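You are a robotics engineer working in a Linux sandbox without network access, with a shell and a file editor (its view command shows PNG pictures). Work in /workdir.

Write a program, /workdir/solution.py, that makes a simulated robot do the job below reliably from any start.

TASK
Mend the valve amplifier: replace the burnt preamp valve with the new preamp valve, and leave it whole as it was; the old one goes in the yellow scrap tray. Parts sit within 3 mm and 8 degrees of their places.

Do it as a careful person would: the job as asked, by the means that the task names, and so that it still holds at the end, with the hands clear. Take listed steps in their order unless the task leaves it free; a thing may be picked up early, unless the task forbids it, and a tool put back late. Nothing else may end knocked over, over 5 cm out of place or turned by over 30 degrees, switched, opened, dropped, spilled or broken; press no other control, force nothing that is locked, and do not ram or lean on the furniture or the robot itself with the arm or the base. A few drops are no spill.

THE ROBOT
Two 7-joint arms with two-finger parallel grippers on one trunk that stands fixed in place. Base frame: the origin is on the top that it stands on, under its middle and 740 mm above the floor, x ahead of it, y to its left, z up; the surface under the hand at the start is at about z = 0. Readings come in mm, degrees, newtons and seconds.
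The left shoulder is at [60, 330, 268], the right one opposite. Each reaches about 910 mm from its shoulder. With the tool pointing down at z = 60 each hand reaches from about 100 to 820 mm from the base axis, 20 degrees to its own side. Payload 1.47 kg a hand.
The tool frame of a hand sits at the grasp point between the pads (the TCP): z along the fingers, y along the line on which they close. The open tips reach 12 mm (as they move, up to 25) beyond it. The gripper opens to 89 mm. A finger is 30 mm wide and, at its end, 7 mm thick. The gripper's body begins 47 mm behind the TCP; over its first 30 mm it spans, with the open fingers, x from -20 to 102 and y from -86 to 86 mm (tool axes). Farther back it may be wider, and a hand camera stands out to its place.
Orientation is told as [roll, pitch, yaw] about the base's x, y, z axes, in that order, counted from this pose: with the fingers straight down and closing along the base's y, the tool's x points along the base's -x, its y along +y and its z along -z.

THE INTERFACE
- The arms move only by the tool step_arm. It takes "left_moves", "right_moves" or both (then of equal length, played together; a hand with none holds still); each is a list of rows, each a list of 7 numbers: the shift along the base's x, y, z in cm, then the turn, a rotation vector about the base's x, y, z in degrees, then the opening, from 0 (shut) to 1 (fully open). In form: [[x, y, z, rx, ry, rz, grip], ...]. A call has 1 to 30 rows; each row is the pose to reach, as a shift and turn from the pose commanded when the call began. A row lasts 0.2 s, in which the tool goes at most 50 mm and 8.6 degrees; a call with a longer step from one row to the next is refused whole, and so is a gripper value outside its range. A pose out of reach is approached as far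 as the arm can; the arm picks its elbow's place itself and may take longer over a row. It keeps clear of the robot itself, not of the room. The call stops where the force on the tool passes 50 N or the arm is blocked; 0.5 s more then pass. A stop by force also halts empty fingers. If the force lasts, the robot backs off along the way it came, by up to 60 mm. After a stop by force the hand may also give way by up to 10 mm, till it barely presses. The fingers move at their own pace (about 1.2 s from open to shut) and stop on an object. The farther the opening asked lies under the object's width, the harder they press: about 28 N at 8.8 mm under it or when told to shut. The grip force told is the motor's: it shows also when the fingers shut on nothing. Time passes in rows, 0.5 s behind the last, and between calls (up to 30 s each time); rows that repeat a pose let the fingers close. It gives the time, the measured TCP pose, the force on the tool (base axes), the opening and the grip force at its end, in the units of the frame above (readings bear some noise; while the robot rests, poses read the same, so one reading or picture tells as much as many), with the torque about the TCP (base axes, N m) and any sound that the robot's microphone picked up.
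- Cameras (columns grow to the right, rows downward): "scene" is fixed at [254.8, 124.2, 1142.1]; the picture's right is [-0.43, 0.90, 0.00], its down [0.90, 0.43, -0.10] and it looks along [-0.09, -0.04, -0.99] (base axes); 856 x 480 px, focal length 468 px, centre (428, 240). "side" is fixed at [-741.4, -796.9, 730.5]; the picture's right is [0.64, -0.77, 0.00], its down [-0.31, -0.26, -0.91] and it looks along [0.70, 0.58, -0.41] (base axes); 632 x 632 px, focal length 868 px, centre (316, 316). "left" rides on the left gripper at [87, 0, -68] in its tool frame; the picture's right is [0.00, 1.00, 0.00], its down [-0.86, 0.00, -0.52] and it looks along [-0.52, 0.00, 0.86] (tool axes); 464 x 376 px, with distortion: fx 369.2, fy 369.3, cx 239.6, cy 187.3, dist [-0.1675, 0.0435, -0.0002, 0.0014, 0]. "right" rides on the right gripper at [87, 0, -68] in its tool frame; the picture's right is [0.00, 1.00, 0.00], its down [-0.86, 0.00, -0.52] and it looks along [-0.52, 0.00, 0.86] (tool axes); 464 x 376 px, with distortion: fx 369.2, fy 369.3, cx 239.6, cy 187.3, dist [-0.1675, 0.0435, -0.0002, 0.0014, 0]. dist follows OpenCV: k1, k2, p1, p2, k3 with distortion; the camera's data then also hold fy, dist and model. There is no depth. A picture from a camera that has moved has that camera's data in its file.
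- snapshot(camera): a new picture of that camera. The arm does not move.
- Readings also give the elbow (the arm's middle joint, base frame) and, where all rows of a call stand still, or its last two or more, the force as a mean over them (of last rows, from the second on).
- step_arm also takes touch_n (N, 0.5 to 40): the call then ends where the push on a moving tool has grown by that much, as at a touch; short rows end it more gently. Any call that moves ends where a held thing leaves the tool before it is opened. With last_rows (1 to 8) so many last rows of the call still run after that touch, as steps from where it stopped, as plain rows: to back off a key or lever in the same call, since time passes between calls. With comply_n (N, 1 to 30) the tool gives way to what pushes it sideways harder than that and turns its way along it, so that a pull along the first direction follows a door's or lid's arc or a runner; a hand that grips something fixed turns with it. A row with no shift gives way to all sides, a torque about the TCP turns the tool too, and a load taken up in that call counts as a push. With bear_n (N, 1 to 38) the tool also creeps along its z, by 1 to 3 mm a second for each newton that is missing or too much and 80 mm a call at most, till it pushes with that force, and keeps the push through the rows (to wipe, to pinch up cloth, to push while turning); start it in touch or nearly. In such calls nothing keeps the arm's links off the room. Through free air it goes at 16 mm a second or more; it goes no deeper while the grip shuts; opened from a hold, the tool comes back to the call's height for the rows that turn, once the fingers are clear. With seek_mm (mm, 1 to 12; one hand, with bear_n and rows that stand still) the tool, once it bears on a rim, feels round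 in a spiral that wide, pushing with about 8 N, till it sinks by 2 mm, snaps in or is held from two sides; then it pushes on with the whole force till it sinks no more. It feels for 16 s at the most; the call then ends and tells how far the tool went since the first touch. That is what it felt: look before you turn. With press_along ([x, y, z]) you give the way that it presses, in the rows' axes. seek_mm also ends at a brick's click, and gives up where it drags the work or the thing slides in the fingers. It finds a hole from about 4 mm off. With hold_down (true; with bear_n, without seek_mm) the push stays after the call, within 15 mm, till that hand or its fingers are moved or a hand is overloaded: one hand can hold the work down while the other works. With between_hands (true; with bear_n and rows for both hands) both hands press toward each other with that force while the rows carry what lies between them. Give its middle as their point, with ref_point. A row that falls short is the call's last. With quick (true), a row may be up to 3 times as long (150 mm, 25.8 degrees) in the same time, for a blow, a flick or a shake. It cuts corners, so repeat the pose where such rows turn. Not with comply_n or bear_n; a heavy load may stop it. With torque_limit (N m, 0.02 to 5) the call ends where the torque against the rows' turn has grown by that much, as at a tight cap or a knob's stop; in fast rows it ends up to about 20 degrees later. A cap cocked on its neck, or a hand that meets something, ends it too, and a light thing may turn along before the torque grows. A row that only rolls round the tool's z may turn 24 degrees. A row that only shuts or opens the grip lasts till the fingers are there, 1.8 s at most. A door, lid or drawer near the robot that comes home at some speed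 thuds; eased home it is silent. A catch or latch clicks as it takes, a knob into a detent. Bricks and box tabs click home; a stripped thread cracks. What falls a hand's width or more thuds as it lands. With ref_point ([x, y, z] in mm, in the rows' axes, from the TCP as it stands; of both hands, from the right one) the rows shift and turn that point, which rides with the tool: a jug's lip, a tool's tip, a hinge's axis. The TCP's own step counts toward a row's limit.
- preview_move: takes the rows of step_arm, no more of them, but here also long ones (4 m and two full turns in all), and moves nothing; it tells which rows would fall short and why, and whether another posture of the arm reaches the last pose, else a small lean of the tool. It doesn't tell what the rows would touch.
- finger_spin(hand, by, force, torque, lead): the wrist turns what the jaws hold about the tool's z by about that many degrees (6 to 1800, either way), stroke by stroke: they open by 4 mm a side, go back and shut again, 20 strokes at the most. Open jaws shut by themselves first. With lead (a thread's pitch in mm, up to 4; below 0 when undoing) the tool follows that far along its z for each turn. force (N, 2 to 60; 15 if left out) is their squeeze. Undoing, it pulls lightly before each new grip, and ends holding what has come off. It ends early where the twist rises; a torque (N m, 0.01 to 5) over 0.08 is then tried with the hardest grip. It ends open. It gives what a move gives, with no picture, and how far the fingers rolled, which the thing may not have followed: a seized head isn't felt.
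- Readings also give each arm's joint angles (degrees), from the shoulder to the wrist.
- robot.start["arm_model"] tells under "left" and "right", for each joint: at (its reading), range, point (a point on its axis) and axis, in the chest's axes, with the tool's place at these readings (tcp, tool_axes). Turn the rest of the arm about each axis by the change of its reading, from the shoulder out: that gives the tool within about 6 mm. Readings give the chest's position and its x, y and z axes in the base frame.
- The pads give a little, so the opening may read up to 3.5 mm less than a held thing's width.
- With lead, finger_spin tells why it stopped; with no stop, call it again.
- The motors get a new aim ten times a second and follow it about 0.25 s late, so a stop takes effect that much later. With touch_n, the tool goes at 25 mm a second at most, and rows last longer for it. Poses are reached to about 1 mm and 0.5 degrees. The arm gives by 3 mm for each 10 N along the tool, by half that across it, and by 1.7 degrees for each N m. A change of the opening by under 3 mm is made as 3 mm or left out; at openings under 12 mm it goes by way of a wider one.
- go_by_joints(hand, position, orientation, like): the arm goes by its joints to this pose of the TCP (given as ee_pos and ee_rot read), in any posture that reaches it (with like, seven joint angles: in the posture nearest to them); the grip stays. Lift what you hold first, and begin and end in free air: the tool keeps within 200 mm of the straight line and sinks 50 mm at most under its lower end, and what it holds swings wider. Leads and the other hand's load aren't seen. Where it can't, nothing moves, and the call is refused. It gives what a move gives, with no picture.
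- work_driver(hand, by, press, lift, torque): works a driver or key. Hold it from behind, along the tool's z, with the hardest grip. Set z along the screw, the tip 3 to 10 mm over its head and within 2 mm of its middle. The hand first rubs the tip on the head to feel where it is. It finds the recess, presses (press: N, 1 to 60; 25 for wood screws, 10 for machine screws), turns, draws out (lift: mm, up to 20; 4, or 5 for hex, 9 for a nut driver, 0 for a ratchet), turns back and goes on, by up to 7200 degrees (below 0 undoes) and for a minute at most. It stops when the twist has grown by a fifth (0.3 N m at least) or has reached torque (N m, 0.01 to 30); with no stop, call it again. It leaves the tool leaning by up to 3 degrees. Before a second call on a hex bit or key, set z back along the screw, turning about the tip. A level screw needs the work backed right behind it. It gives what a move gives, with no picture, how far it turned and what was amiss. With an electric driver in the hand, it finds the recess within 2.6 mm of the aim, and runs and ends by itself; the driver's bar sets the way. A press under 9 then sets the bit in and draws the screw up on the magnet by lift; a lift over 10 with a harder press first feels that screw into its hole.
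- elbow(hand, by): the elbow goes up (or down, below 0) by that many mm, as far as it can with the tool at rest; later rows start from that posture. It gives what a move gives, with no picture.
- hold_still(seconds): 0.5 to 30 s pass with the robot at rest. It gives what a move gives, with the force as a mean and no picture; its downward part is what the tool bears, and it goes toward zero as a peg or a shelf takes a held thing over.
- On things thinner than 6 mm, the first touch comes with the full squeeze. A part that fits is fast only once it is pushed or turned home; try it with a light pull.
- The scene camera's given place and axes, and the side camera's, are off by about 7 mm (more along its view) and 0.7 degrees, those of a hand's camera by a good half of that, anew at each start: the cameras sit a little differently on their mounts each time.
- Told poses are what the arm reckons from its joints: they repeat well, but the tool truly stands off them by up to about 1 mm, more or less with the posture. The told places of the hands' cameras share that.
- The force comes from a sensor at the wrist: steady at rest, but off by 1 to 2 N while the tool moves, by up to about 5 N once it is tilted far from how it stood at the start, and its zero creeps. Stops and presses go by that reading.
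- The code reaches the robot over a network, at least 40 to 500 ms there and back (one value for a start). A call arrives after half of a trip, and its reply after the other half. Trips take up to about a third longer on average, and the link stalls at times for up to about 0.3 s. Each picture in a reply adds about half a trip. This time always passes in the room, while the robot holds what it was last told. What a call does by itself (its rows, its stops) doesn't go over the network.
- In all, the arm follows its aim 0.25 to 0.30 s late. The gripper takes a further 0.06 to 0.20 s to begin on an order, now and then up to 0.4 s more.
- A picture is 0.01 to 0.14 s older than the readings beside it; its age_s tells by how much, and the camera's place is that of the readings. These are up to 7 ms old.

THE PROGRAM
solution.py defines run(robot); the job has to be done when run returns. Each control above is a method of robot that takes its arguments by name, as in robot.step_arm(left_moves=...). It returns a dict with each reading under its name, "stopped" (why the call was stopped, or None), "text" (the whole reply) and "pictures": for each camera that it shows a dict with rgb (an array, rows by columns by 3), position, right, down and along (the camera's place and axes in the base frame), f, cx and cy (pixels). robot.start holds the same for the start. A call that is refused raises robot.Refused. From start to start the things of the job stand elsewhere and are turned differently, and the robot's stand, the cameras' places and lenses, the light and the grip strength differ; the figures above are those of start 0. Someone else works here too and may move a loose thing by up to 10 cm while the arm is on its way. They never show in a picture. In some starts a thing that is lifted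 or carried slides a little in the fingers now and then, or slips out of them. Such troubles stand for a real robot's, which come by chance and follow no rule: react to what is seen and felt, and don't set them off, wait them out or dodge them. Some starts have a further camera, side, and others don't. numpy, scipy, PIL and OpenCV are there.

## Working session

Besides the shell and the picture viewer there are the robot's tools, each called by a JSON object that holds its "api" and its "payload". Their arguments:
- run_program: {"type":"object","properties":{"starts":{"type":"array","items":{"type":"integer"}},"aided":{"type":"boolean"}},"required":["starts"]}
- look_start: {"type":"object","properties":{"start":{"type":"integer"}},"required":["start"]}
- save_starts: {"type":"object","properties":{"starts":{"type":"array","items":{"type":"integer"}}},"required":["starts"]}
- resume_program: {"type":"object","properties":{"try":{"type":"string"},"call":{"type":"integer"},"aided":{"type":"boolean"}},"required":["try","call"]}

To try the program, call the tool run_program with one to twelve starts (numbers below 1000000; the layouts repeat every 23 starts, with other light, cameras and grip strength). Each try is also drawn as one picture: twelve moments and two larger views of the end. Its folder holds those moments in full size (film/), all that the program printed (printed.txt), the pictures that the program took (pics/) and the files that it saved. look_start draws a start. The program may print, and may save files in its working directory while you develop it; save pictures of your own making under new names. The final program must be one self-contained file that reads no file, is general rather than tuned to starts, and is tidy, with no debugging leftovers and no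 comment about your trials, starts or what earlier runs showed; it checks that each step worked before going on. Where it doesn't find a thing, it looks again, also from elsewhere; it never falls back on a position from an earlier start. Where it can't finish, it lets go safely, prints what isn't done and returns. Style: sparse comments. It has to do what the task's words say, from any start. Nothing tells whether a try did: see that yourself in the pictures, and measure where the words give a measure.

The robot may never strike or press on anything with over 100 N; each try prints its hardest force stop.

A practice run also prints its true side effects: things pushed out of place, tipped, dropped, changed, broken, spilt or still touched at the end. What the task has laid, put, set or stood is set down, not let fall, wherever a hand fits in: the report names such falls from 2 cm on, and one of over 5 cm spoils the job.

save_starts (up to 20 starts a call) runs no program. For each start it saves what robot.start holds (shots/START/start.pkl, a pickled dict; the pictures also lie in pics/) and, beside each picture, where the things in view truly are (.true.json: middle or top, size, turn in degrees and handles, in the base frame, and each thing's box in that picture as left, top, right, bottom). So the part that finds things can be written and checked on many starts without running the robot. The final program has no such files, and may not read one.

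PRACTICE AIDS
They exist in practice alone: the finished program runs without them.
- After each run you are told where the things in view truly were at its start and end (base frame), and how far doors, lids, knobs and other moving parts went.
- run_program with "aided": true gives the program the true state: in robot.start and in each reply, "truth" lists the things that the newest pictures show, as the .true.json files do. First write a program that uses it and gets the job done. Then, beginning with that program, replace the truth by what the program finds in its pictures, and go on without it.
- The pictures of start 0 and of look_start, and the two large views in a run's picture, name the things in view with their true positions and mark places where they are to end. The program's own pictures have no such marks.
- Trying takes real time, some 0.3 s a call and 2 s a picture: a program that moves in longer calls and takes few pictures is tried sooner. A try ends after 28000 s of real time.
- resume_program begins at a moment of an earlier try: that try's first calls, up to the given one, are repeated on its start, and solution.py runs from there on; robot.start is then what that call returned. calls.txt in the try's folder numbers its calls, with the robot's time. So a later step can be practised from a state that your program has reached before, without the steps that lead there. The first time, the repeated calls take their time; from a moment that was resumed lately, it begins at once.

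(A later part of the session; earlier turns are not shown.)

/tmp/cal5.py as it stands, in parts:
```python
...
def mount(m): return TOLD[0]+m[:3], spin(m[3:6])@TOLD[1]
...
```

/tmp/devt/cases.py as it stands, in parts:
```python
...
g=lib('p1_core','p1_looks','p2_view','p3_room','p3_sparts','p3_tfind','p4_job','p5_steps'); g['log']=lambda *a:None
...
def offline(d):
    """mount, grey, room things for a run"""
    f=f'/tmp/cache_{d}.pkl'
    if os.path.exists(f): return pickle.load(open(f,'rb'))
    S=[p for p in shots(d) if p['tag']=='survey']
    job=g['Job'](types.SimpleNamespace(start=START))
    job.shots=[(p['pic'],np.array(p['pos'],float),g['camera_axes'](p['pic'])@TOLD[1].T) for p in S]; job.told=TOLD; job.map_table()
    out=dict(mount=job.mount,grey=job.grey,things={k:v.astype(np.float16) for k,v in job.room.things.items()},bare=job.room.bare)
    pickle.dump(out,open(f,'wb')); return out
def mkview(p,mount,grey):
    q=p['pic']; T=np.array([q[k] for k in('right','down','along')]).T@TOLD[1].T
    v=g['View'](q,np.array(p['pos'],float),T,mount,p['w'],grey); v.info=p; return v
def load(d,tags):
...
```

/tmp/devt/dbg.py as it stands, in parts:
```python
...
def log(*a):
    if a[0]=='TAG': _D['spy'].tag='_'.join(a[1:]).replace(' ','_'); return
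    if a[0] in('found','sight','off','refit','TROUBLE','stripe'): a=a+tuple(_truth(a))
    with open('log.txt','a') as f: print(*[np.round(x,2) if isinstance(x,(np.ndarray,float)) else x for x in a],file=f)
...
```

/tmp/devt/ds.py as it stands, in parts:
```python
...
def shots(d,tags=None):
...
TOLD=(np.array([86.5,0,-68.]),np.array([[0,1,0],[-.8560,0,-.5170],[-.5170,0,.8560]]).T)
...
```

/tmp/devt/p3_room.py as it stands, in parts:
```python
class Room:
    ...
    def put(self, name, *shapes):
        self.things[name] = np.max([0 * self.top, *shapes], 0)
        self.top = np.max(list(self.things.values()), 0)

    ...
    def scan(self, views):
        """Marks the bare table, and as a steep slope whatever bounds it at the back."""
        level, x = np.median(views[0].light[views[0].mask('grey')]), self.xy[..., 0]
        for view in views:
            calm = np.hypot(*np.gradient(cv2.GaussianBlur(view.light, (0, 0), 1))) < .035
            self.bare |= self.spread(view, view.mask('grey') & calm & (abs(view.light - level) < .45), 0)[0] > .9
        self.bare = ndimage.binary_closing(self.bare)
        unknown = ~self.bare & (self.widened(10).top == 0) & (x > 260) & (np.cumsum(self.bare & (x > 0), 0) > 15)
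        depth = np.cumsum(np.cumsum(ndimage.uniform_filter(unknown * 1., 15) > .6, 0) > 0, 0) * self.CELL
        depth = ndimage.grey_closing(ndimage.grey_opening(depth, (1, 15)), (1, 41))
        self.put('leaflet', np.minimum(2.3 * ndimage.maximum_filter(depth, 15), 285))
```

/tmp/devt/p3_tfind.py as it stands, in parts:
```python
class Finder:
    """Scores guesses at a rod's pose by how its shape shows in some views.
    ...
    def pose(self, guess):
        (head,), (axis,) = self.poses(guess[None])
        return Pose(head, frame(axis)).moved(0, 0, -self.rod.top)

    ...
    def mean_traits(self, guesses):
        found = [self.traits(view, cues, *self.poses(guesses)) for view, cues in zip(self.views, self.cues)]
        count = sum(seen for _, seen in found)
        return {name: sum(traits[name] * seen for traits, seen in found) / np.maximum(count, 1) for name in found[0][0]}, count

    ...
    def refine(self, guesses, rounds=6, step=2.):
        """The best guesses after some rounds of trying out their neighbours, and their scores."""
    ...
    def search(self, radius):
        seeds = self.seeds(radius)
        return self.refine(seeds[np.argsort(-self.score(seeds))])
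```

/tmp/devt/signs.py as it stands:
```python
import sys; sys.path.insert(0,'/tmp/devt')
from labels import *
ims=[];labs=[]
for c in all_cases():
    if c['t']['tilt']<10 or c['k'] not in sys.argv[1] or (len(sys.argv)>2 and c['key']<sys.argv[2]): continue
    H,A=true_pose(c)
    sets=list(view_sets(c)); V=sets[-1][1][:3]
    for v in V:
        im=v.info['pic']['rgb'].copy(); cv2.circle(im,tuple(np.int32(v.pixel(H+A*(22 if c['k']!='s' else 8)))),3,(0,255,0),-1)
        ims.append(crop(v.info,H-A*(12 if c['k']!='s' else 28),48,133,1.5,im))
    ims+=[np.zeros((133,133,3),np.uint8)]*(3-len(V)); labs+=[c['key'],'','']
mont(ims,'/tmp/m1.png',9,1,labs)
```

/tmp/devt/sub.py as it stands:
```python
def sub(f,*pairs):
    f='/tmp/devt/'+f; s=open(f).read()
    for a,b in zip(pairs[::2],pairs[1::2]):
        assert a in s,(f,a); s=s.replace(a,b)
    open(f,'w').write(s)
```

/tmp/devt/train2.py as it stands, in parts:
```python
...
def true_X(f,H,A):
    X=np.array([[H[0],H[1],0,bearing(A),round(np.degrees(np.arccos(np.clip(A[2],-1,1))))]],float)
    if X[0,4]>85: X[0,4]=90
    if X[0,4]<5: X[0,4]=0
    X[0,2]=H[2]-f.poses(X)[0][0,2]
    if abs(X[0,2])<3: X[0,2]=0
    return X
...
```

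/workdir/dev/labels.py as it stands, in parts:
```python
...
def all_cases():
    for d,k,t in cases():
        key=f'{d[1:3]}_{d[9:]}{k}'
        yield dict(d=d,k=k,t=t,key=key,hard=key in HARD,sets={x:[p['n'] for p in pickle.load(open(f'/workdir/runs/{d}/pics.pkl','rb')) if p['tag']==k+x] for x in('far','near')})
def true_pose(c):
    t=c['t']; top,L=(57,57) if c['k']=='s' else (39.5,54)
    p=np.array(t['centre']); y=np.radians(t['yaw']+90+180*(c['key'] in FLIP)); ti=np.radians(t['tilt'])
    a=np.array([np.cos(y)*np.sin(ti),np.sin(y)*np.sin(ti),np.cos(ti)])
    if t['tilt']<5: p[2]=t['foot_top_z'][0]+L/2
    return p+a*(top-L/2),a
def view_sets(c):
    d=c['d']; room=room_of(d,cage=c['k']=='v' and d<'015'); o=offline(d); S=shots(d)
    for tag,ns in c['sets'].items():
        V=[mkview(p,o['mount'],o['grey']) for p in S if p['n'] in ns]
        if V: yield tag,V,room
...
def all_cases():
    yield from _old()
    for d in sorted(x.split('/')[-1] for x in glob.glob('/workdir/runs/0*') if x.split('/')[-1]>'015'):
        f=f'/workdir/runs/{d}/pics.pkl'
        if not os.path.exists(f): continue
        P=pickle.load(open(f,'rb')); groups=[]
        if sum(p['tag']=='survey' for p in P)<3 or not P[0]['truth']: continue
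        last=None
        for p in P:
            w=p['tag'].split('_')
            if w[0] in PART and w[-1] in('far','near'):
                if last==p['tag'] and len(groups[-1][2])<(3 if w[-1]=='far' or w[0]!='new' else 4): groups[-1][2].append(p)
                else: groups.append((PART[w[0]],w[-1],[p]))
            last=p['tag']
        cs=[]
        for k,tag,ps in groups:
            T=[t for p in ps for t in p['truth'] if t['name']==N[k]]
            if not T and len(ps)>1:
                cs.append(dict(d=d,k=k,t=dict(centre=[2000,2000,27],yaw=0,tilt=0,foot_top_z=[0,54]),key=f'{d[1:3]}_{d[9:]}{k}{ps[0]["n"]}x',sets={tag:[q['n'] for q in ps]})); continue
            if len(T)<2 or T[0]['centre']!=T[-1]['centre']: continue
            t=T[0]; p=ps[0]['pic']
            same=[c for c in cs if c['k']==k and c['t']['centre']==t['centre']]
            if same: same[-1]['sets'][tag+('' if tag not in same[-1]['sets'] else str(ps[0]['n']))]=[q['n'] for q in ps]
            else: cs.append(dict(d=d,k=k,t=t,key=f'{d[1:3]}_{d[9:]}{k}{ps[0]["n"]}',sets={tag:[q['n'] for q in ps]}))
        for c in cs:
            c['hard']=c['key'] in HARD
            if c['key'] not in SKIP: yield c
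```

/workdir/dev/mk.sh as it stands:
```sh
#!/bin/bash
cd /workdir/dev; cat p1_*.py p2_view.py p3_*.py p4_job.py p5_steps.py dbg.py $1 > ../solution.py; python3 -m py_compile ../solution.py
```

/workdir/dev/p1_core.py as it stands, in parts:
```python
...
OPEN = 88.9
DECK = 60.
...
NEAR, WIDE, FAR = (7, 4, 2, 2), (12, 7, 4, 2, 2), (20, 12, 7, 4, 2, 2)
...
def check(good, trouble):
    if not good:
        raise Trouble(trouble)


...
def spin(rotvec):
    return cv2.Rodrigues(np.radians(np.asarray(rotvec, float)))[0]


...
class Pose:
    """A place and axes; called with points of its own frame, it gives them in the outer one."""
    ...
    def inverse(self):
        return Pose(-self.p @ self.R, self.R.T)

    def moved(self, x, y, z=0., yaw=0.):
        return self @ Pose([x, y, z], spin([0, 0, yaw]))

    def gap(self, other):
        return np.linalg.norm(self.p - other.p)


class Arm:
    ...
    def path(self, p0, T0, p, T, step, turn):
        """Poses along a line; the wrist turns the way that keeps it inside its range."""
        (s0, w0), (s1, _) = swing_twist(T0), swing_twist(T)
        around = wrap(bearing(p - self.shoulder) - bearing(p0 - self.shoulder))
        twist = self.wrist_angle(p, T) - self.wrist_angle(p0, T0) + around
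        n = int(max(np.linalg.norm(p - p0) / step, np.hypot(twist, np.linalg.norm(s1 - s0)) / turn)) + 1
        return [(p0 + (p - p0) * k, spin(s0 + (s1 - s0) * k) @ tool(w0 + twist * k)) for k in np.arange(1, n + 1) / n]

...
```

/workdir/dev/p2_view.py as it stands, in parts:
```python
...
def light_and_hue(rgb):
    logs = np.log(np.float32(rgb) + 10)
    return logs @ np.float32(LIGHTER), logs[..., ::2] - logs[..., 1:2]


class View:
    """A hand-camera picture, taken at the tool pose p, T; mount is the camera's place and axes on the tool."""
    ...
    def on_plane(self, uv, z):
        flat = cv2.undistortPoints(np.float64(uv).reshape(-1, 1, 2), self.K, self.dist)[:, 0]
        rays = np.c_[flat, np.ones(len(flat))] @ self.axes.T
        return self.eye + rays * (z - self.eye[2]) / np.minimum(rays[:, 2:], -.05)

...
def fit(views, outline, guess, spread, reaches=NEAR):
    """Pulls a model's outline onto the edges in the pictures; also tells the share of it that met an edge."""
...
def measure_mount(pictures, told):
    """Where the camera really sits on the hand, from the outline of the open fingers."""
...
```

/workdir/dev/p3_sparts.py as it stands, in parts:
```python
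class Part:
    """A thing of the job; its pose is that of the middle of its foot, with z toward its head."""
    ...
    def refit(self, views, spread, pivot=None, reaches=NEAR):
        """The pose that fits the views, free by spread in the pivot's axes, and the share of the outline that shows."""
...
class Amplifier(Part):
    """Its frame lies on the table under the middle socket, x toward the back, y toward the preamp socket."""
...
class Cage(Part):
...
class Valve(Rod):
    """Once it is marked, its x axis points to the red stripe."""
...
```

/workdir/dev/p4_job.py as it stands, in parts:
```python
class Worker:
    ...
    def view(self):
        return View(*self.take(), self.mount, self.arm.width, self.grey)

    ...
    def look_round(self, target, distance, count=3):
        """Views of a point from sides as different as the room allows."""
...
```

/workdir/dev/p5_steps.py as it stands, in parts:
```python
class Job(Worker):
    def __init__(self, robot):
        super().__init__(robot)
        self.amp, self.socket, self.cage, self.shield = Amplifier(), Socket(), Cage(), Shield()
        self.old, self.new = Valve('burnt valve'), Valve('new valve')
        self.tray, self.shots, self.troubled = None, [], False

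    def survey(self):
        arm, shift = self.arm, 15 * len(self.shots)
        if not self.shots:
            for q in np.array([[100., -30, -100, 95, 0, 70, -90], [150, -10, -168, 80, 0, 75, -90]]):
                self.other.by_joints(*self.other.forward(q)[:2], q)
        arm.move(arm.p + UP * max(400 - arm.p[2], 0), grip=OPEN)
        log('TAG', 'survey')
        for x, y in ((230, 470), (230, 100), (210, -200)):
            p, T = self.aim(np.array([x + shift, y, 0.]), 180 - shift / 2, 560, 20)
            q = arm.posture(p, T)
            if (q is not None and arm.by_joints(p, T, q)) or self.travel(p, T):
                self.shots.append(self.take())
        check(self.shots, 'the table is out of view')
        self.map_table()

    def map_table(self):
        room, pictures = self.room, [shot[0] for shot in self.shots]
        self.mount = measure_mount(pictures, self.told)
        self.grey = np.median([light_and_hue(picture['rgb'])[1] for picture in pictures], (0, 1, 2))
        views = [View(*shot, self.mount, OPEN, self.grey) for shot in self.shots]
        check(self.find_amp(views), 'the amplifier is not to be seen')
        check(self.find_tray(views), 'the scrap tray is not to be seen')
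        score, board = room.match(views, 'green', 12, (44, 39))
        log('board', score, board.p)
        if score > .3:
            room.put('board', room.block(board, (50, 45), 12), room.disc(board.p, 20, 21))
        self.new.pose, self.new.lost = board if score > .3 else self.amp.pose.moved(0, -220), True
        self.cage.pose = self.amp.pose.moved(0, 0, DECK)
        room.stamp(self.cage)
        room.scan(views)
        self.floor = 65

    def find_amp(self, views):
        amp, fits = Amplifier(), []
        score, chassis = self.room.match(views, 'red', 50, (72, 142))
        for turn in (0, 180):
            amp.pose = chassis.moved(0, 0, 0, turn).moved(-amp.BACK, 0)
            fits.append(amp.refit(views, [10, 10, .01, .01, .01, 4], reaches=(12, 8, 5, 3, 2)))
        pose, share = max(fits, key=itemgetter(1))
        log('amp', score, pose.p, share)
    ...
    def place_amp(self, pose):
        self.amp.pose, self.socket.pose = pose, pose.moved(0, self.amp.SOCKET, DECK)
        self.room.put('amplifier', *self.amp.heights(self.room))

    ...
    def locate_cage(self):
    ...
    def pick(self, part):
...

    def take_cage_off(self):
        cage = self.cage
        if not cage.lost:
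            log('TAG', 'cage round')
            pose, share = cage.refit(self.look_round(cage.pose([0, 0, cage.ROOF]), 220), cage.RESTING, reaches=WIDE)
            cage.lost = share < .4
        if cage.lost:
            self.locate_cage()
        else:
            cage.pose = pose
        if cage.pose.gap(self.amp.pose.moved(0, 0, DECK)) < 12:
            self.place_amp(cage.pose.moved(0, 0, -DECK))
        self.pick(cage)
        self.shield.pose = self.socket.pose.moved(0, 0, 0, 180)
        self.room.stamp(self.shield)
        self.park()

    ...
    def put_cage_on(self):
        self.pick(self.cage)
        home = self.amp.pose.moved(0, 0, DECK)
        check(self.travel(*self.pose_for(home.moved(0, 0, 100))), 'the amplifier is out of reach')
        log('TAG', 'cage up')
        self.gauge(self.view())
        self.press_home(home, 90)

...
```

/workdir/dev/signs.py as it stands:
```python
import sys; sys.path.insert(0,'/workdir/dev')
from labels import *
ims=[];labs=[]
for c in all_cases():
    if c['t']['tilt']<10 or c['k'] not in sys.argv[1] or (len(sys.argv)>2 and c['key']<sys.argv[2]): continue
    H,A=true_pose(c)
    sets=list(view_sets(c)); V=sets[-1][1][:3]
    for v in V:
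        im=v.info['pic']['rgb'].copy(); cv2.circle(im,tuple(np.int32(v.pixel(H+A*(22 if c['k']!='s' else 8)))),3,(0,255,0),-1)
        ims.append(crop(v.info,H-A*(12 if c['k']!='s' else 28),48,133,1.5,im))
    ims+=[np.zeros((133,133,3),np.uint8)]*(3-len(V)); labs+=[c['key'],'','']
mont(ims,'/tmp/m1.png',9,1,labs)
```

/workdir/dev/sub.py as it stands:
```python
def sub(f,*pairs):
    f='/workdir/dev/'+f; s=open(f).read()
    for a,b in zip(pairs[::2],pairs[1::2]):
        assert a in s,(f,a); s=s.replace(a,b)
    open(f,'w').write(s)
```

```bash
cd /workdir/dev; cat > t_pitch.py <<'E'
from cases import *
globals().update({k:v for k,v in g.items() if k!='log'})
def pitched(mount,a):
    tip=Pose([8,0,5]); D=tip@Pose(R=spin([0,a,0]))@tip.inverse()
    return D(mount[0]),D.R@mount[1]
def est(d,tags=('survey','cage_round'),free=(0,.5,0)):
    o=offline(d); S=shots(d,['survey'])[:3]+shots(d,['cage_round'])[:3]; S=[p for p in S if p['tag'] in tags]
    V=[mkview(p,o['mount'],o['grey']) for p in S]
    t=[p['t']['valve cage'] for p in S if 'valve cage' in p['t']][0]; home=Pose([*t['centre'][:2],0])
    amp,cage=Amplifier(),Cage()
    def outline(x,view):
        tip=Pose(view.p,view.T)@Pose([8,0,5]); D=tip@Pose(R=spin(-x[3:]))@tip.inverse(); pose=home.moved(x[0],x[1],0,x[2])
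        out=cage.outline(pose.moved(0,0,DECK),view)
        if view.info['tag']=='survey': out+=amp.outline(pose,view)
        return [(D(p),c) for p,c in out]
    return fit(V,outline,np.zeros(6),np.add([5,5,2,*free],.001),WIDE)
if __name__=='__main__':
  seen=set()
  for d in sorted(x.split('/')[-1] for x in glob.glob('/workdir/runs/03[1-3]*')):
    a,b=est(d),est(d,('cage_round',)); c=est(d,free=(0,0,0)); e=est(d,free=(.5,.5,.5))
    print(d,'both',a[0][[0,1,4]].round(2),round(a[1],2),'near',b[0][[0,1,4]].round(2),round(b[1],2),'fixed',c[0][:2].round(2),round(c[1],2),'all',e[0][[0,1,3,4,5]].round(2),round(e[1],2),flush=True)
E
OMP_NUM_THREADS=1 timeout 570 python3 t_pitch.py
```

```text
031_start200 both [ 0.15 -1.16 -0.32] 0.64 near [ 0.2  -1.19 -0.11] 0.82 fixed [ 0.33 -1.06] 0.57 all [ 0.14 -1.14  0.13 -0.36 -0.26] 0.7
031_start201 both [ 0.19  0.06 -0.21] 0.73 near [ 0.24 -0.2  -0.1 ] 0.74 fixed [0.5 0.1] 0.65 all [ 0.2  -0.49 -0.1  -0.22 -0.08] 0.74
031_start202 both [-0.29 -0.2  -0.17] 0.75 near [-0.3  -0.19 -0.22] 0.75 fixed [-0.05 -0.26] 0.71 all [-0.3  -0.13  0.04 -0.16 -0.02] 0.75
031_start203 both [ 0.7   0.75 -0.16] 0.64 near [ 0.99  0.16 -0.02] 0.53 fixed [1.26 0.76] 0.6 all [ 0.52 -0.29 -0.27 -0.16 -0.11] 0.75
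031_start204 both [ 0.13 -0.04 -0.24] 0.72 near [ 0.14  0.32 -0.2 ] 0.74 fixed [ 0.51 -0.18] 0.59 all [ 0.09  0.4   0.12 -0.25  0.03] 0.72
031_start205 both [-0.41 -1.44 -0.08] 0.68 near [-0.27 -0.89  0.09] 0.74 fixed [-0.21 -1.35] 0.68 all [-0.33 -0.77  0.11 -0.06  0.16] 0.73
031_start206 both [-0.55 -0.79 -0.12] 0.69 near [-0.47 -0.28  0.01] 0.77 fixed [-0.35 -0.73] 0.69 all [-0.53 -0.26  0.1  -0.1   0.08] 0.73
031_start207 both [ 0.06 -0.29  0.03] 0.73 near [ 0.09 -0.09  0.12] 0.77 fixed [ 0.01 -0.25] 0.73 all [ 0.06 -0.22  0.03  0.03 -0.02] 0.73
031_start208 both [-0.14 -0.11 -0.14] 0.72 near [-0.12 -0.04 -0.02] 0.73 fixed [ 0.02 -0.11] 0.68 all [-0.15 -0.19  0.04 -0.15 -0.09] 0.73
031_start209 both [-0.01  0.72  0.  ] 0.67 near [-0.08  0.08 -0.  ] 0.64 fixed [-0.01  0.65] 0.66 all [-0.17 -0.29 -0.14 -0.03 -0.14] 0.71
031_start210 both [-0.16 -0.33  0.25] 0.71 near [-0.12  0.03  0.31] 0.75 fixed [-0.61 -0.48] 0.62 all [-0.15  0.18  0.09  0.25  0.11] 0.74
031_start212 both [ 0.32  0.53 -0.01] 0.76 near [0.34 0.53 0.09] 0.75 fixed [0.33 0.54] 0.76 all [ 0.31  0.57  0.05 -0.01 -0.07] 0.76
032_start213 both [-0.16  0.6   0.16] 0.73 near [-0.17  0.2   0.15] 0.77 fixed [-0.45  0.5 ] 0.7 all [-0.15  0.38 -0.08  0.15  0.02] 0.73
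032_start214 both [-0.19 -0.58 -0.08] 0.67 near [-0.2  -0.03 -0.09] 0.71 fixed [-0.05 -0.68] 0.67 all [-0.22 -0.06  0.11 -0.09  0.06] 0.72
032_start215 both [ 0.15 -0.03 -0.13] 0.48 near [ 0.48 -0.46  0.11] 0.61 fixed [ 0.55 -0.16] 0.44 all [-0.03 -1.18 -0.23 -0.17 -0.47] 0.75
032_start216 both [ 0.01 -0.57 -0.52] 0.64 near [-0.05  0.28 -0.6 ] 0.69 fixed [0.85 0.11] 0.35 all [-0.04  0.47  0.1  -0.55  0.22] 0.69
032_start217 both [ 0.23 -1.49 -0.18] 0.72 near [ 0.34 -1.14  0.05] 0.78 fixed [ 0.44 -1.32] 0.63 all [ 0.31 -0.84  0.19 -0.12 -0.06] 0.71
032_start218 both [ 0.07 -0.3   0.33] 0.72 near [ 0.15 -0.22  0.47] 0.74 fixed [-0.52 -0.27] 0.5 all [ 0.06 -0.23 -0.03  0.31  0.1 ] 0.72
032_start219 both [ 0.26  0.37 -0.28] 0.66 near [ 0.24  0.27 -0.26] 0.63 fixed [0.79 0.31] 0.54 all [ 0.25  0.07 -0.04 -0.28 -0.09] 0.66
032_start220 both [ 0.    0.41 -0.28] 0.73 near [ 0.04  0.32 -0.14] 0.66 fixed [0.34 0.48] 0.56 all [-0.02 -0.1  -0.13 -0.29 -0.03] 0.76
032_start221 both [ 0.47 -0.25 -0.37] 0.74 near [ 0.49 -0.21 -0.29] 0.74 fixed [ 0.8 -0.3] 0.53 all [ 0.47 -0.41 -0.06 -0.38  0.03] 0.75
032_start222 both [-0.68  0.49  0.04] 0.71 near [-0.71  0.68 -0.01] 0.74 fixed [-0.76  0.52] 0.71 all [-0.69  0.52 -0.02  0.04  0.03] 0.72
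032_start223 both [ 0.22 -1.02  0.08] 0.54 near [ 0.16 -0.01  0.05] 0.7 fixed [ 0.08 -1.12] 0.52 all [ 0.17  0.    0.39  0.02 -0.06] 0.66
032_start224 both [-0.33  1.34 -0.22] 0.61 near [0.07 0.61 0.03] 0.58 fixed [0.35 1.11] 0.53 all [-0.13  0.22 -0.23 -0.19 -0.2 ] 0.72
033_start225 both [ 0.21 -0.58  0.04] 0.72 near [ 0.24 -0.24  0.17] 0.77 fixed [ 0.12 -0.65] 0.72 all [ 0.21 -0.33 -0.    0.04  0.12] 0.74
033_start226 both [-0.65  1.65  0.05] 0.59 near [-0.75  0.97 -0.  ] 0.58 fixed [-0.92  1.72] 0.6 all [-0.91  0.37 -0.26  0.   -0.18] 0.73
033_start227 both [-0.36 -0.78  0.09] 0.72 near [-0.39 -0.42  0.1 ] 0.75 fixed [-0.53 -0.71] 0.73 all [-0.38 -0.28  0.13  0.07  0.06] 0.73
033_start228 both [ 0.07 -0.91 -0.07] 0.72 near [ 0.13 -0.6   0.07] 0.78 fixed [ 0.16 -0.91] 0.73 all [ 0.06 -0.75  0.04 -0.07  0.02] 0.74
033_start229 both [0.19 1.05 0.12] 0.66 near [0.29 0.45 0.32] 0.62 fixed [-0.19  1.08] 0.63 all [ 0.2   0.03 -0.16  0.12 -0.22] 0.72
033_start230 both [ 0.17  0.22 -0.53] 0.71 near [ 0.16  0.24 -0.51] 0.75 fixed [0.53 0.18] 0.46 all [ 0.16  0.29  0.02 -0.54 -0.02] 0.71
033_start231 both [ 0.21 -0.21 -0.04] 0.71 near [ 0.27 -0.01  0.05] 0.72 fixed [ 0.28 -0.18] 0.7 all [ 0.21  0.09  0.08 -0.02  0.01] 0.74
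033_start232 both [ 0.25 -1.45 -0.1 ] 0.66 near [ 0.37 -0.92  0.09] 0.69 fixed [ 0.44 -1.29] 0.68 all [ 0.41 -0.62  0.18 -0.04  0.06] 0.71
033_start233 both [ 0.52  1.37 -0.27] 0.57 near [ 0.43  0.54 -0.31] 0.51 fixed [1.23 0.81] 0.44 all [ 0.23  0.28 -0.22 -0.34 -0.18] 0.64
033_start234 both [-0.36  0.08 -0.11] 0.73 near [-0.32  0.15 -0.  ] 0.75 fixed [-0.22  0.1 ] 0.71 all [-0.35  0.15 -0.01 -0.11  0.04] 0.74
033_start235 both [ 0.58  1.32 -0.83] 0.55 near [ 0.63  0.53 -0.71] 0.65 fixed [0.91 1.59] 0.32 all [ 0.61  0.25 -0.16 -0.83 -0.37] 0.69
033_start236 both [-0.09 -0.64 -0.17] 0.75 near [-0.04 -0.39 -0.06] 0.76 fixed [ 0.17 -0.63] 0.72 all [-0.07 -0.31  0.07 -0.16  0.06] 0.77
```

```bash
cd /workdir/dev; cat > /tmp/ed.py <<'E'
import sys; sys.path.insert(0,'/workdir/dev')
from sub import sub
sub('p5_steps.py',"""        check(self.shots, 'the table is out of view')
        self.map_table()

    def map_table(self):
        room, pictures = self.room, [shot[0] for shot in self.shots]
        self.mount = measure_mount(pictures, self.told)
        self.grey = np.median([light_and_hue(picture['rgb'])[1] for picture in pictures], (0, 1, 2))
        views = [View(*shot, self.mount, OPEN, self.grey) for shot in self.shots]
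""","""        check(self.shots, 'the table is out of view')
        pictures = [shot[0] for shot in self.shots]
        self.mount = measure_mount(pictures, self.told)
        self.grey = np.median([light_and_hue(picture['rgb'])[1] for picture in pictures], (0, 1, 2))
        far = self.map_table()
        log('TAG', 'cage round')
        self.align(far, self.look_round(self.cage.pose([0, 0, self.cage.ROOF]), 220))
        self.map_table()

    def align(self, far, near):
        \"\"\"Fits the amplifier's place and the camera's tilt, which the fingers show only roughly, to all views at once.\"\"\"
        place = lambda x: self.amp.pose.moved(x[0], x[1], 0, x[2])

        def outline(x, view):
            hand = Pose(view.p, view.T)
            curves = self.cage.outline(place(x).moved(0, 0, DECK), view) + self.amp.outline(place(x), view) * (view in far)
            return [((hand @ Pose(R=spin(-x[3:])) @ hand.inverse())(points), colour) for points, colour in curves]

        x, share = fit(far + near, outline, np.zeros(6), [5, 5, 2, .5, .5, .5], FAR[1:])
        log('align', x, place(x).p, share)
        check(near and share > .45, 'the cage is not to be seen on the amplifier')
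        self.mount = [spin(x[3:]) @ told for told in self.mount]
        self.place_amp(place(x))

    def map_table(self):
        room, views = self.room, [View(*shot, self.mount, OPEN, self.grey) for shot in self.shots]
""".replace('FAR[1:]','WIDE'),"""        room.scan(views)
        self.floor = 65
""","""        room.scan(views)
        self.floor = Part.FLOOR
        return views
""","""        if not cage.lost:
            log('TAG', 'cage round')
            pose, share = cage.refit(self.look_round(cage.pose([0, 0, cage.ROOF]), 220), cage.RESTING, reaches=WIDE)
            cage.lost = share < .4
        if cage.lost:
            self.locate_cage()
        else:
            cage.pose = pose
        if cage.pose.gap(self.amp.pose.moved(0, 0, DECK)) < 12:
            self.place_amp(cage.pose.moved(0, 0, -DECK))
        self.pick(cage)
""","""        self.pick(self.cage)
""","""    def take_cage_off(self):
        cage = self.cage
""","""    def take_cage_off(self):
""")
sub('p3_room.py',"""        self.bare = ndimage.binary_closing(self.bare)
""","""        self.bare = ndimage.binary_closing(self.bare)
        self.put('leaflet')
""")
sub('cases.py',"""job.told=TOLD; job.map_table()
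""","""job.told=TOLD
    pictures=[s[0] for s in job.shots]; job.mount=g['measure_mount'](pictures,TOLD); job.grey=np.median([g['light_and_hue'](p['rgb'])[1] for p in pictures],(0,1,2))
    far=job.map_table(); near=[mkview(p,job.mount,job.grey) for p in shots(d,['cage_round','cage'])[:3]]
    try: job.align(far,near); job.map_table()
    except g['Trouble'] as e: print(d,'no align',len(near))
""")
E
python3 /tmp/ed.py; rm /tmp/cache_*.pkl; cat > t_l5.py <<'E'
from labels import *
globals().update({k:v for k,v in g.items() if k not in('log',)})
from train2 import true_X
np.set_printoptions(precision=1,suppress=True,linewidth=220)
for c in all_cases():
    if c['k']!='v' or not 10<c['t']['tilt']<85 or (sys.argv[1:] and sys.argv[1] not in c['key']): continue
    H,A=true_pose(c); rod=Valve('new valve')
    for i,(tag,V,room) in enumerate(view_sets(c)):
        near=np.mean([v.on_plane([[239,187]],25)[0] for v in V],0)
        if np.linalg.norm(near[:2]-H[:2])>(150 if 'far' in tag else 45) or i>9: continue
        f=Finder(rod,V,room,near); X,s=f.search(190 if 'far' in tag else 45)
        Xt,st=f.refine(true_X(f,H,A).repeat(4,0),4,.6)
        print(c['key'],tag,len(V),'best',X[0].round(),round(s[0],1),f.mean_traits(X[:1])[1],'true',Xt[0].round(),round(st[0],1),f.mean_traits(Xt[:1])[1],flush=True)
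E
OMP_NUM_THREADS=1 timeout 570 python3 t_l5.py
```

```text
010_start5 no align 0
10_5v far 3 best [ 111. -132.    0.   86.   45.] 1.9 [3] true [ 111. -132.    0.   90.   44.] 0.2 [3]
10_5v near 3 best [ 112. -132.    0.   92.   35.] 0.4 [3] true [ 111. -132.    0.   96.   36.] -0.0 [3]
13_5v far 2 best [ 113. -132.    0.  117.   53.] 1.5 [2] true [ 109. -131.    0.   99.   40.] -0.3 [2]
13_5v near 3 best [ 112. -132.    0.   91.   38.] 1.1 [2] true [ 112. -132.    0.   92.   38.] 1.0 [2]
014_start51 no align 0
14_51v far 3 best [ 113. -131.    0.  114.   47.] -1.7 [3] true [ 111. -131.    0.  101.   48.] -1.7 [3]
14_51v near 3 best [ 112. -132.    0.   89.   40.] 1.6 [3] true [ 111. -132.    0.   97.   36.] 0.0 [3]
16_5v80 far 3 best [ 112. -131.    0.   85.   42.] 0.3 [3] true [ 111. -132.    0.   89.   41.] -0.4 [3]
16_5v80 near 4 best [ 112. -132.    0.   89.   34.] 1.0 [4] true [ 112. -132.    0.   96.   35.] 0.1 [4]
16_5v80 near106 4 best [ 112. -132.    0.   84.   36.] 0.1 [4] true [ 111. -132.    0.  100.   35.] -0.6 [4]
16_5v80 near121 4 best [ 111. -132.    0.   87.   39.] 0.8 [3] true [ 111. -132.    0.   97.   37.] 0.4 [3]
20_5v94 far 3 best [ 104. -130.    0.  124.   83.] 0.4 [1] true [ 111. -131.    0.   98.   38.] -2.6 [2]
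20_5v94 near 4 best [ 110. -133.    0.  102.   33.] -0.5 [4] true [ 111. -132.    0.   99.   34.] -0.9 [4]
20_5v94 near147 4 best [ 112. -132.    0.   88.   36.] 0.3 [4] true [ 111. -131.    0.   94.   42.] -1.6 [4]
23_28v81 far 3 best [ 112. -132.    0.   84.   42.] -0.4 [3] true [ 111. -131.    0.   93.   40.] -0.8 [3]
23_28v81 near 4 best [ 111. -132.    0.   88.   34.] -1.2 [4] true [ 111. -131.    0.   97.   42.] -1.6 [4]
24_28v103 far 3 best [ 111. -131.    0.   86.   42.] -0.5 [3] true [ 112. -132.    0.  101.   38.] -1.5 [3]
24_28v103 near 4 best [ 111. -132.    0.   89.   34.] -1.7 [4] true [ 110. -131.    0.   95.   44.] -1.9 [4]
24_28v103 near168 4 best [ 111. -132.    0.   88.   33.] -1.1 [4] true [ 111. -131.    0.   95.   42.] -1.8 [4]
25_28v81 far 3 best [ 112. -131.    0.   90.   39.] 0.4 [3] true [ 112. -131.    0.   91.   39.] 0.4 [3]
25_28v81 near 4 best [ 111. -132.    0.   88.   34.] -1.4 [4] true [ 111. -131.    0.  102.   43.] -1.6 [4]
25_28v81 near138 4 best [ 113. -131.    0.  102.   43.] 0.4 [4] true [ 112. -131.    0.  105.   42.] -0.5 [4]
25_28v81 near161 4 best [ 112. -132.    0.   87.   35.] -0.8 [4] true [ 111. -131.    0.   94.   42.] -1.7 [4]
25_28v81 near176 4 best [ 110. -132.    0.   99.   35.] 0.1 [4] true [ 110. -132.    0.   99.   34.] 0.0 [4]
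31_212v74 far 3 best [ 112. -132.    0.   86.   38.] -0.3 [3] true [ 113. -131.    0.   98.   40.] -0.5 [3]
31_212v74 near 4 best [ 113. -132.    0.   87.   35.] 0.2 [4] true [ 110. -131.    0.   95.   40.] -0.6 [4]
33_235v112 far 3 best [ 116. -126.    0.   86.   55.] -1.4 [1] true [ 111. -131.    0.   95.   41.] -2.2 [2]
33_235v112 near 4 best [ 112. -132.    0.   88.   41.] -0.6 [4] true [ 110. -133.    0.   93.   37.] -1.2 [4]
33_235v112 near148 4 best [ 111. -133.    0.   91.   32.] -0.8 [4] true [ 110. -131.    0.   92.   41.] -1.3 [4]
33_235v112 near181 4 best [ 112. -132.    0.   85.   36.] -0.3 [4] true [ 112. -132.    0.   99.   39.] -1.8 [4]
33_235v112 far214 3 best [ 126. -122.    0.   73.   90.] -1.7 [1] true [ 111. -130.    0.   96.   41.] -2.3 [2]
```

```bash
cd /workdir/dev; OMP_NUM_THREADS=1 timeout 570 python3 signs.py vsod 26 | tail -5
```

```text
(no output)
```

View /tmp/m1.png

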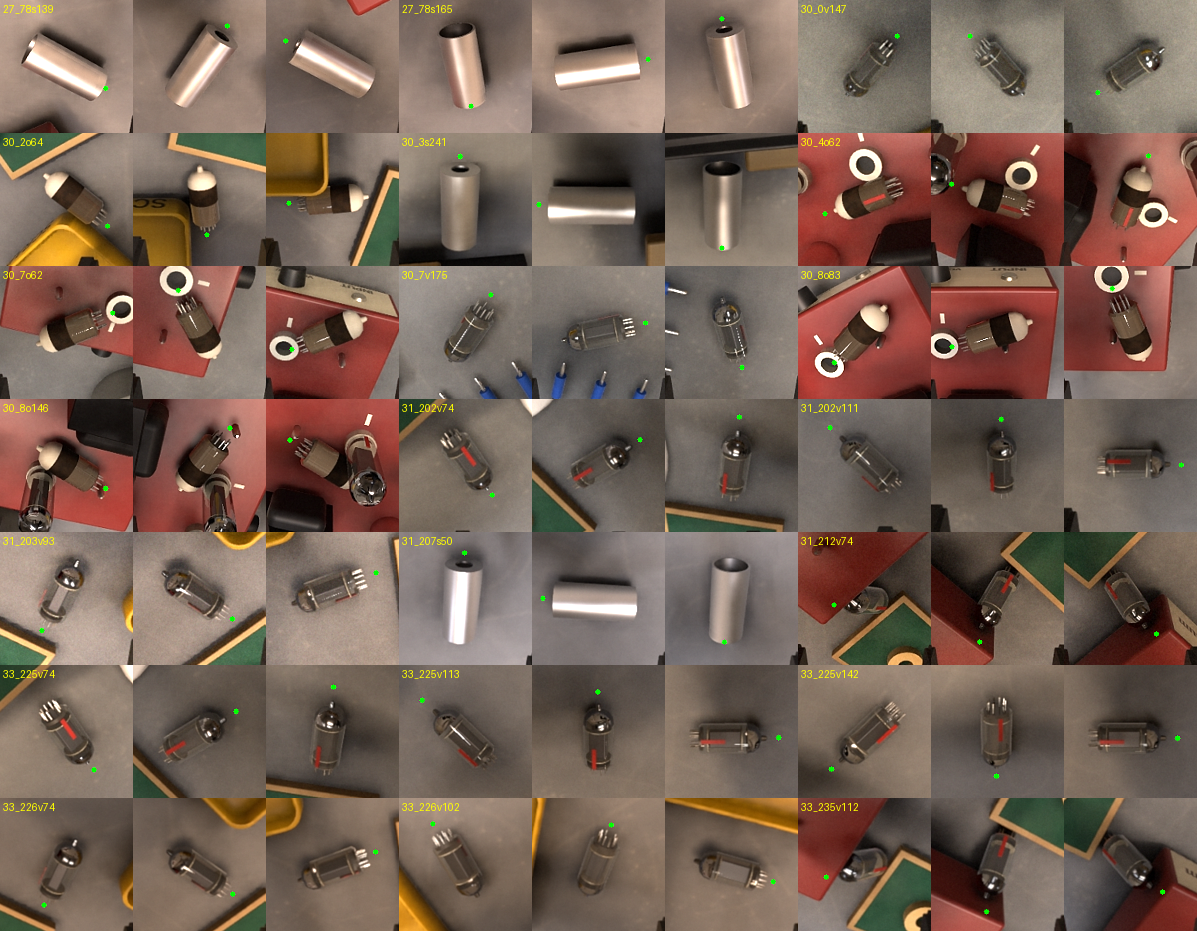

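```bash
cd /workdir/dev; python3 - <<'E'
import sys; sys.path.insert(0,'/workdir/dev')
from sub import sub
sub('labels.py',"FLIP={","FLIP={'30_0v147','30_2o64','30_7o62','30_7v175','30_8o83','30_8o146','31_203v93','33_226v74','33_226v102',",
"if x.split('/')[-1]>'015')","if '015'<x.split('/')[-1]<LAST)","SKIP={","LAST='034'\nSKIP={")
E
for f in *.py; do sed 's#/workdir/dev#/tmp/devt#g' $f > /tmp/devt/$f; done; cd /tmp/devt; OMP_NUM_THREADS=1 nohup sh -c 'python3 train2.py v 3 > /tmp/train_v.txt 2>&1; python3 train2.py s 2 > /tmp/train_s.txt 2>&1; python3 train2.py o 2 > /tmp/train_o.txt 2>&1' >/dev/null 2>&1 &
cd /workdir/dev; ./mk.sh ""
```

```text
(no output)
```

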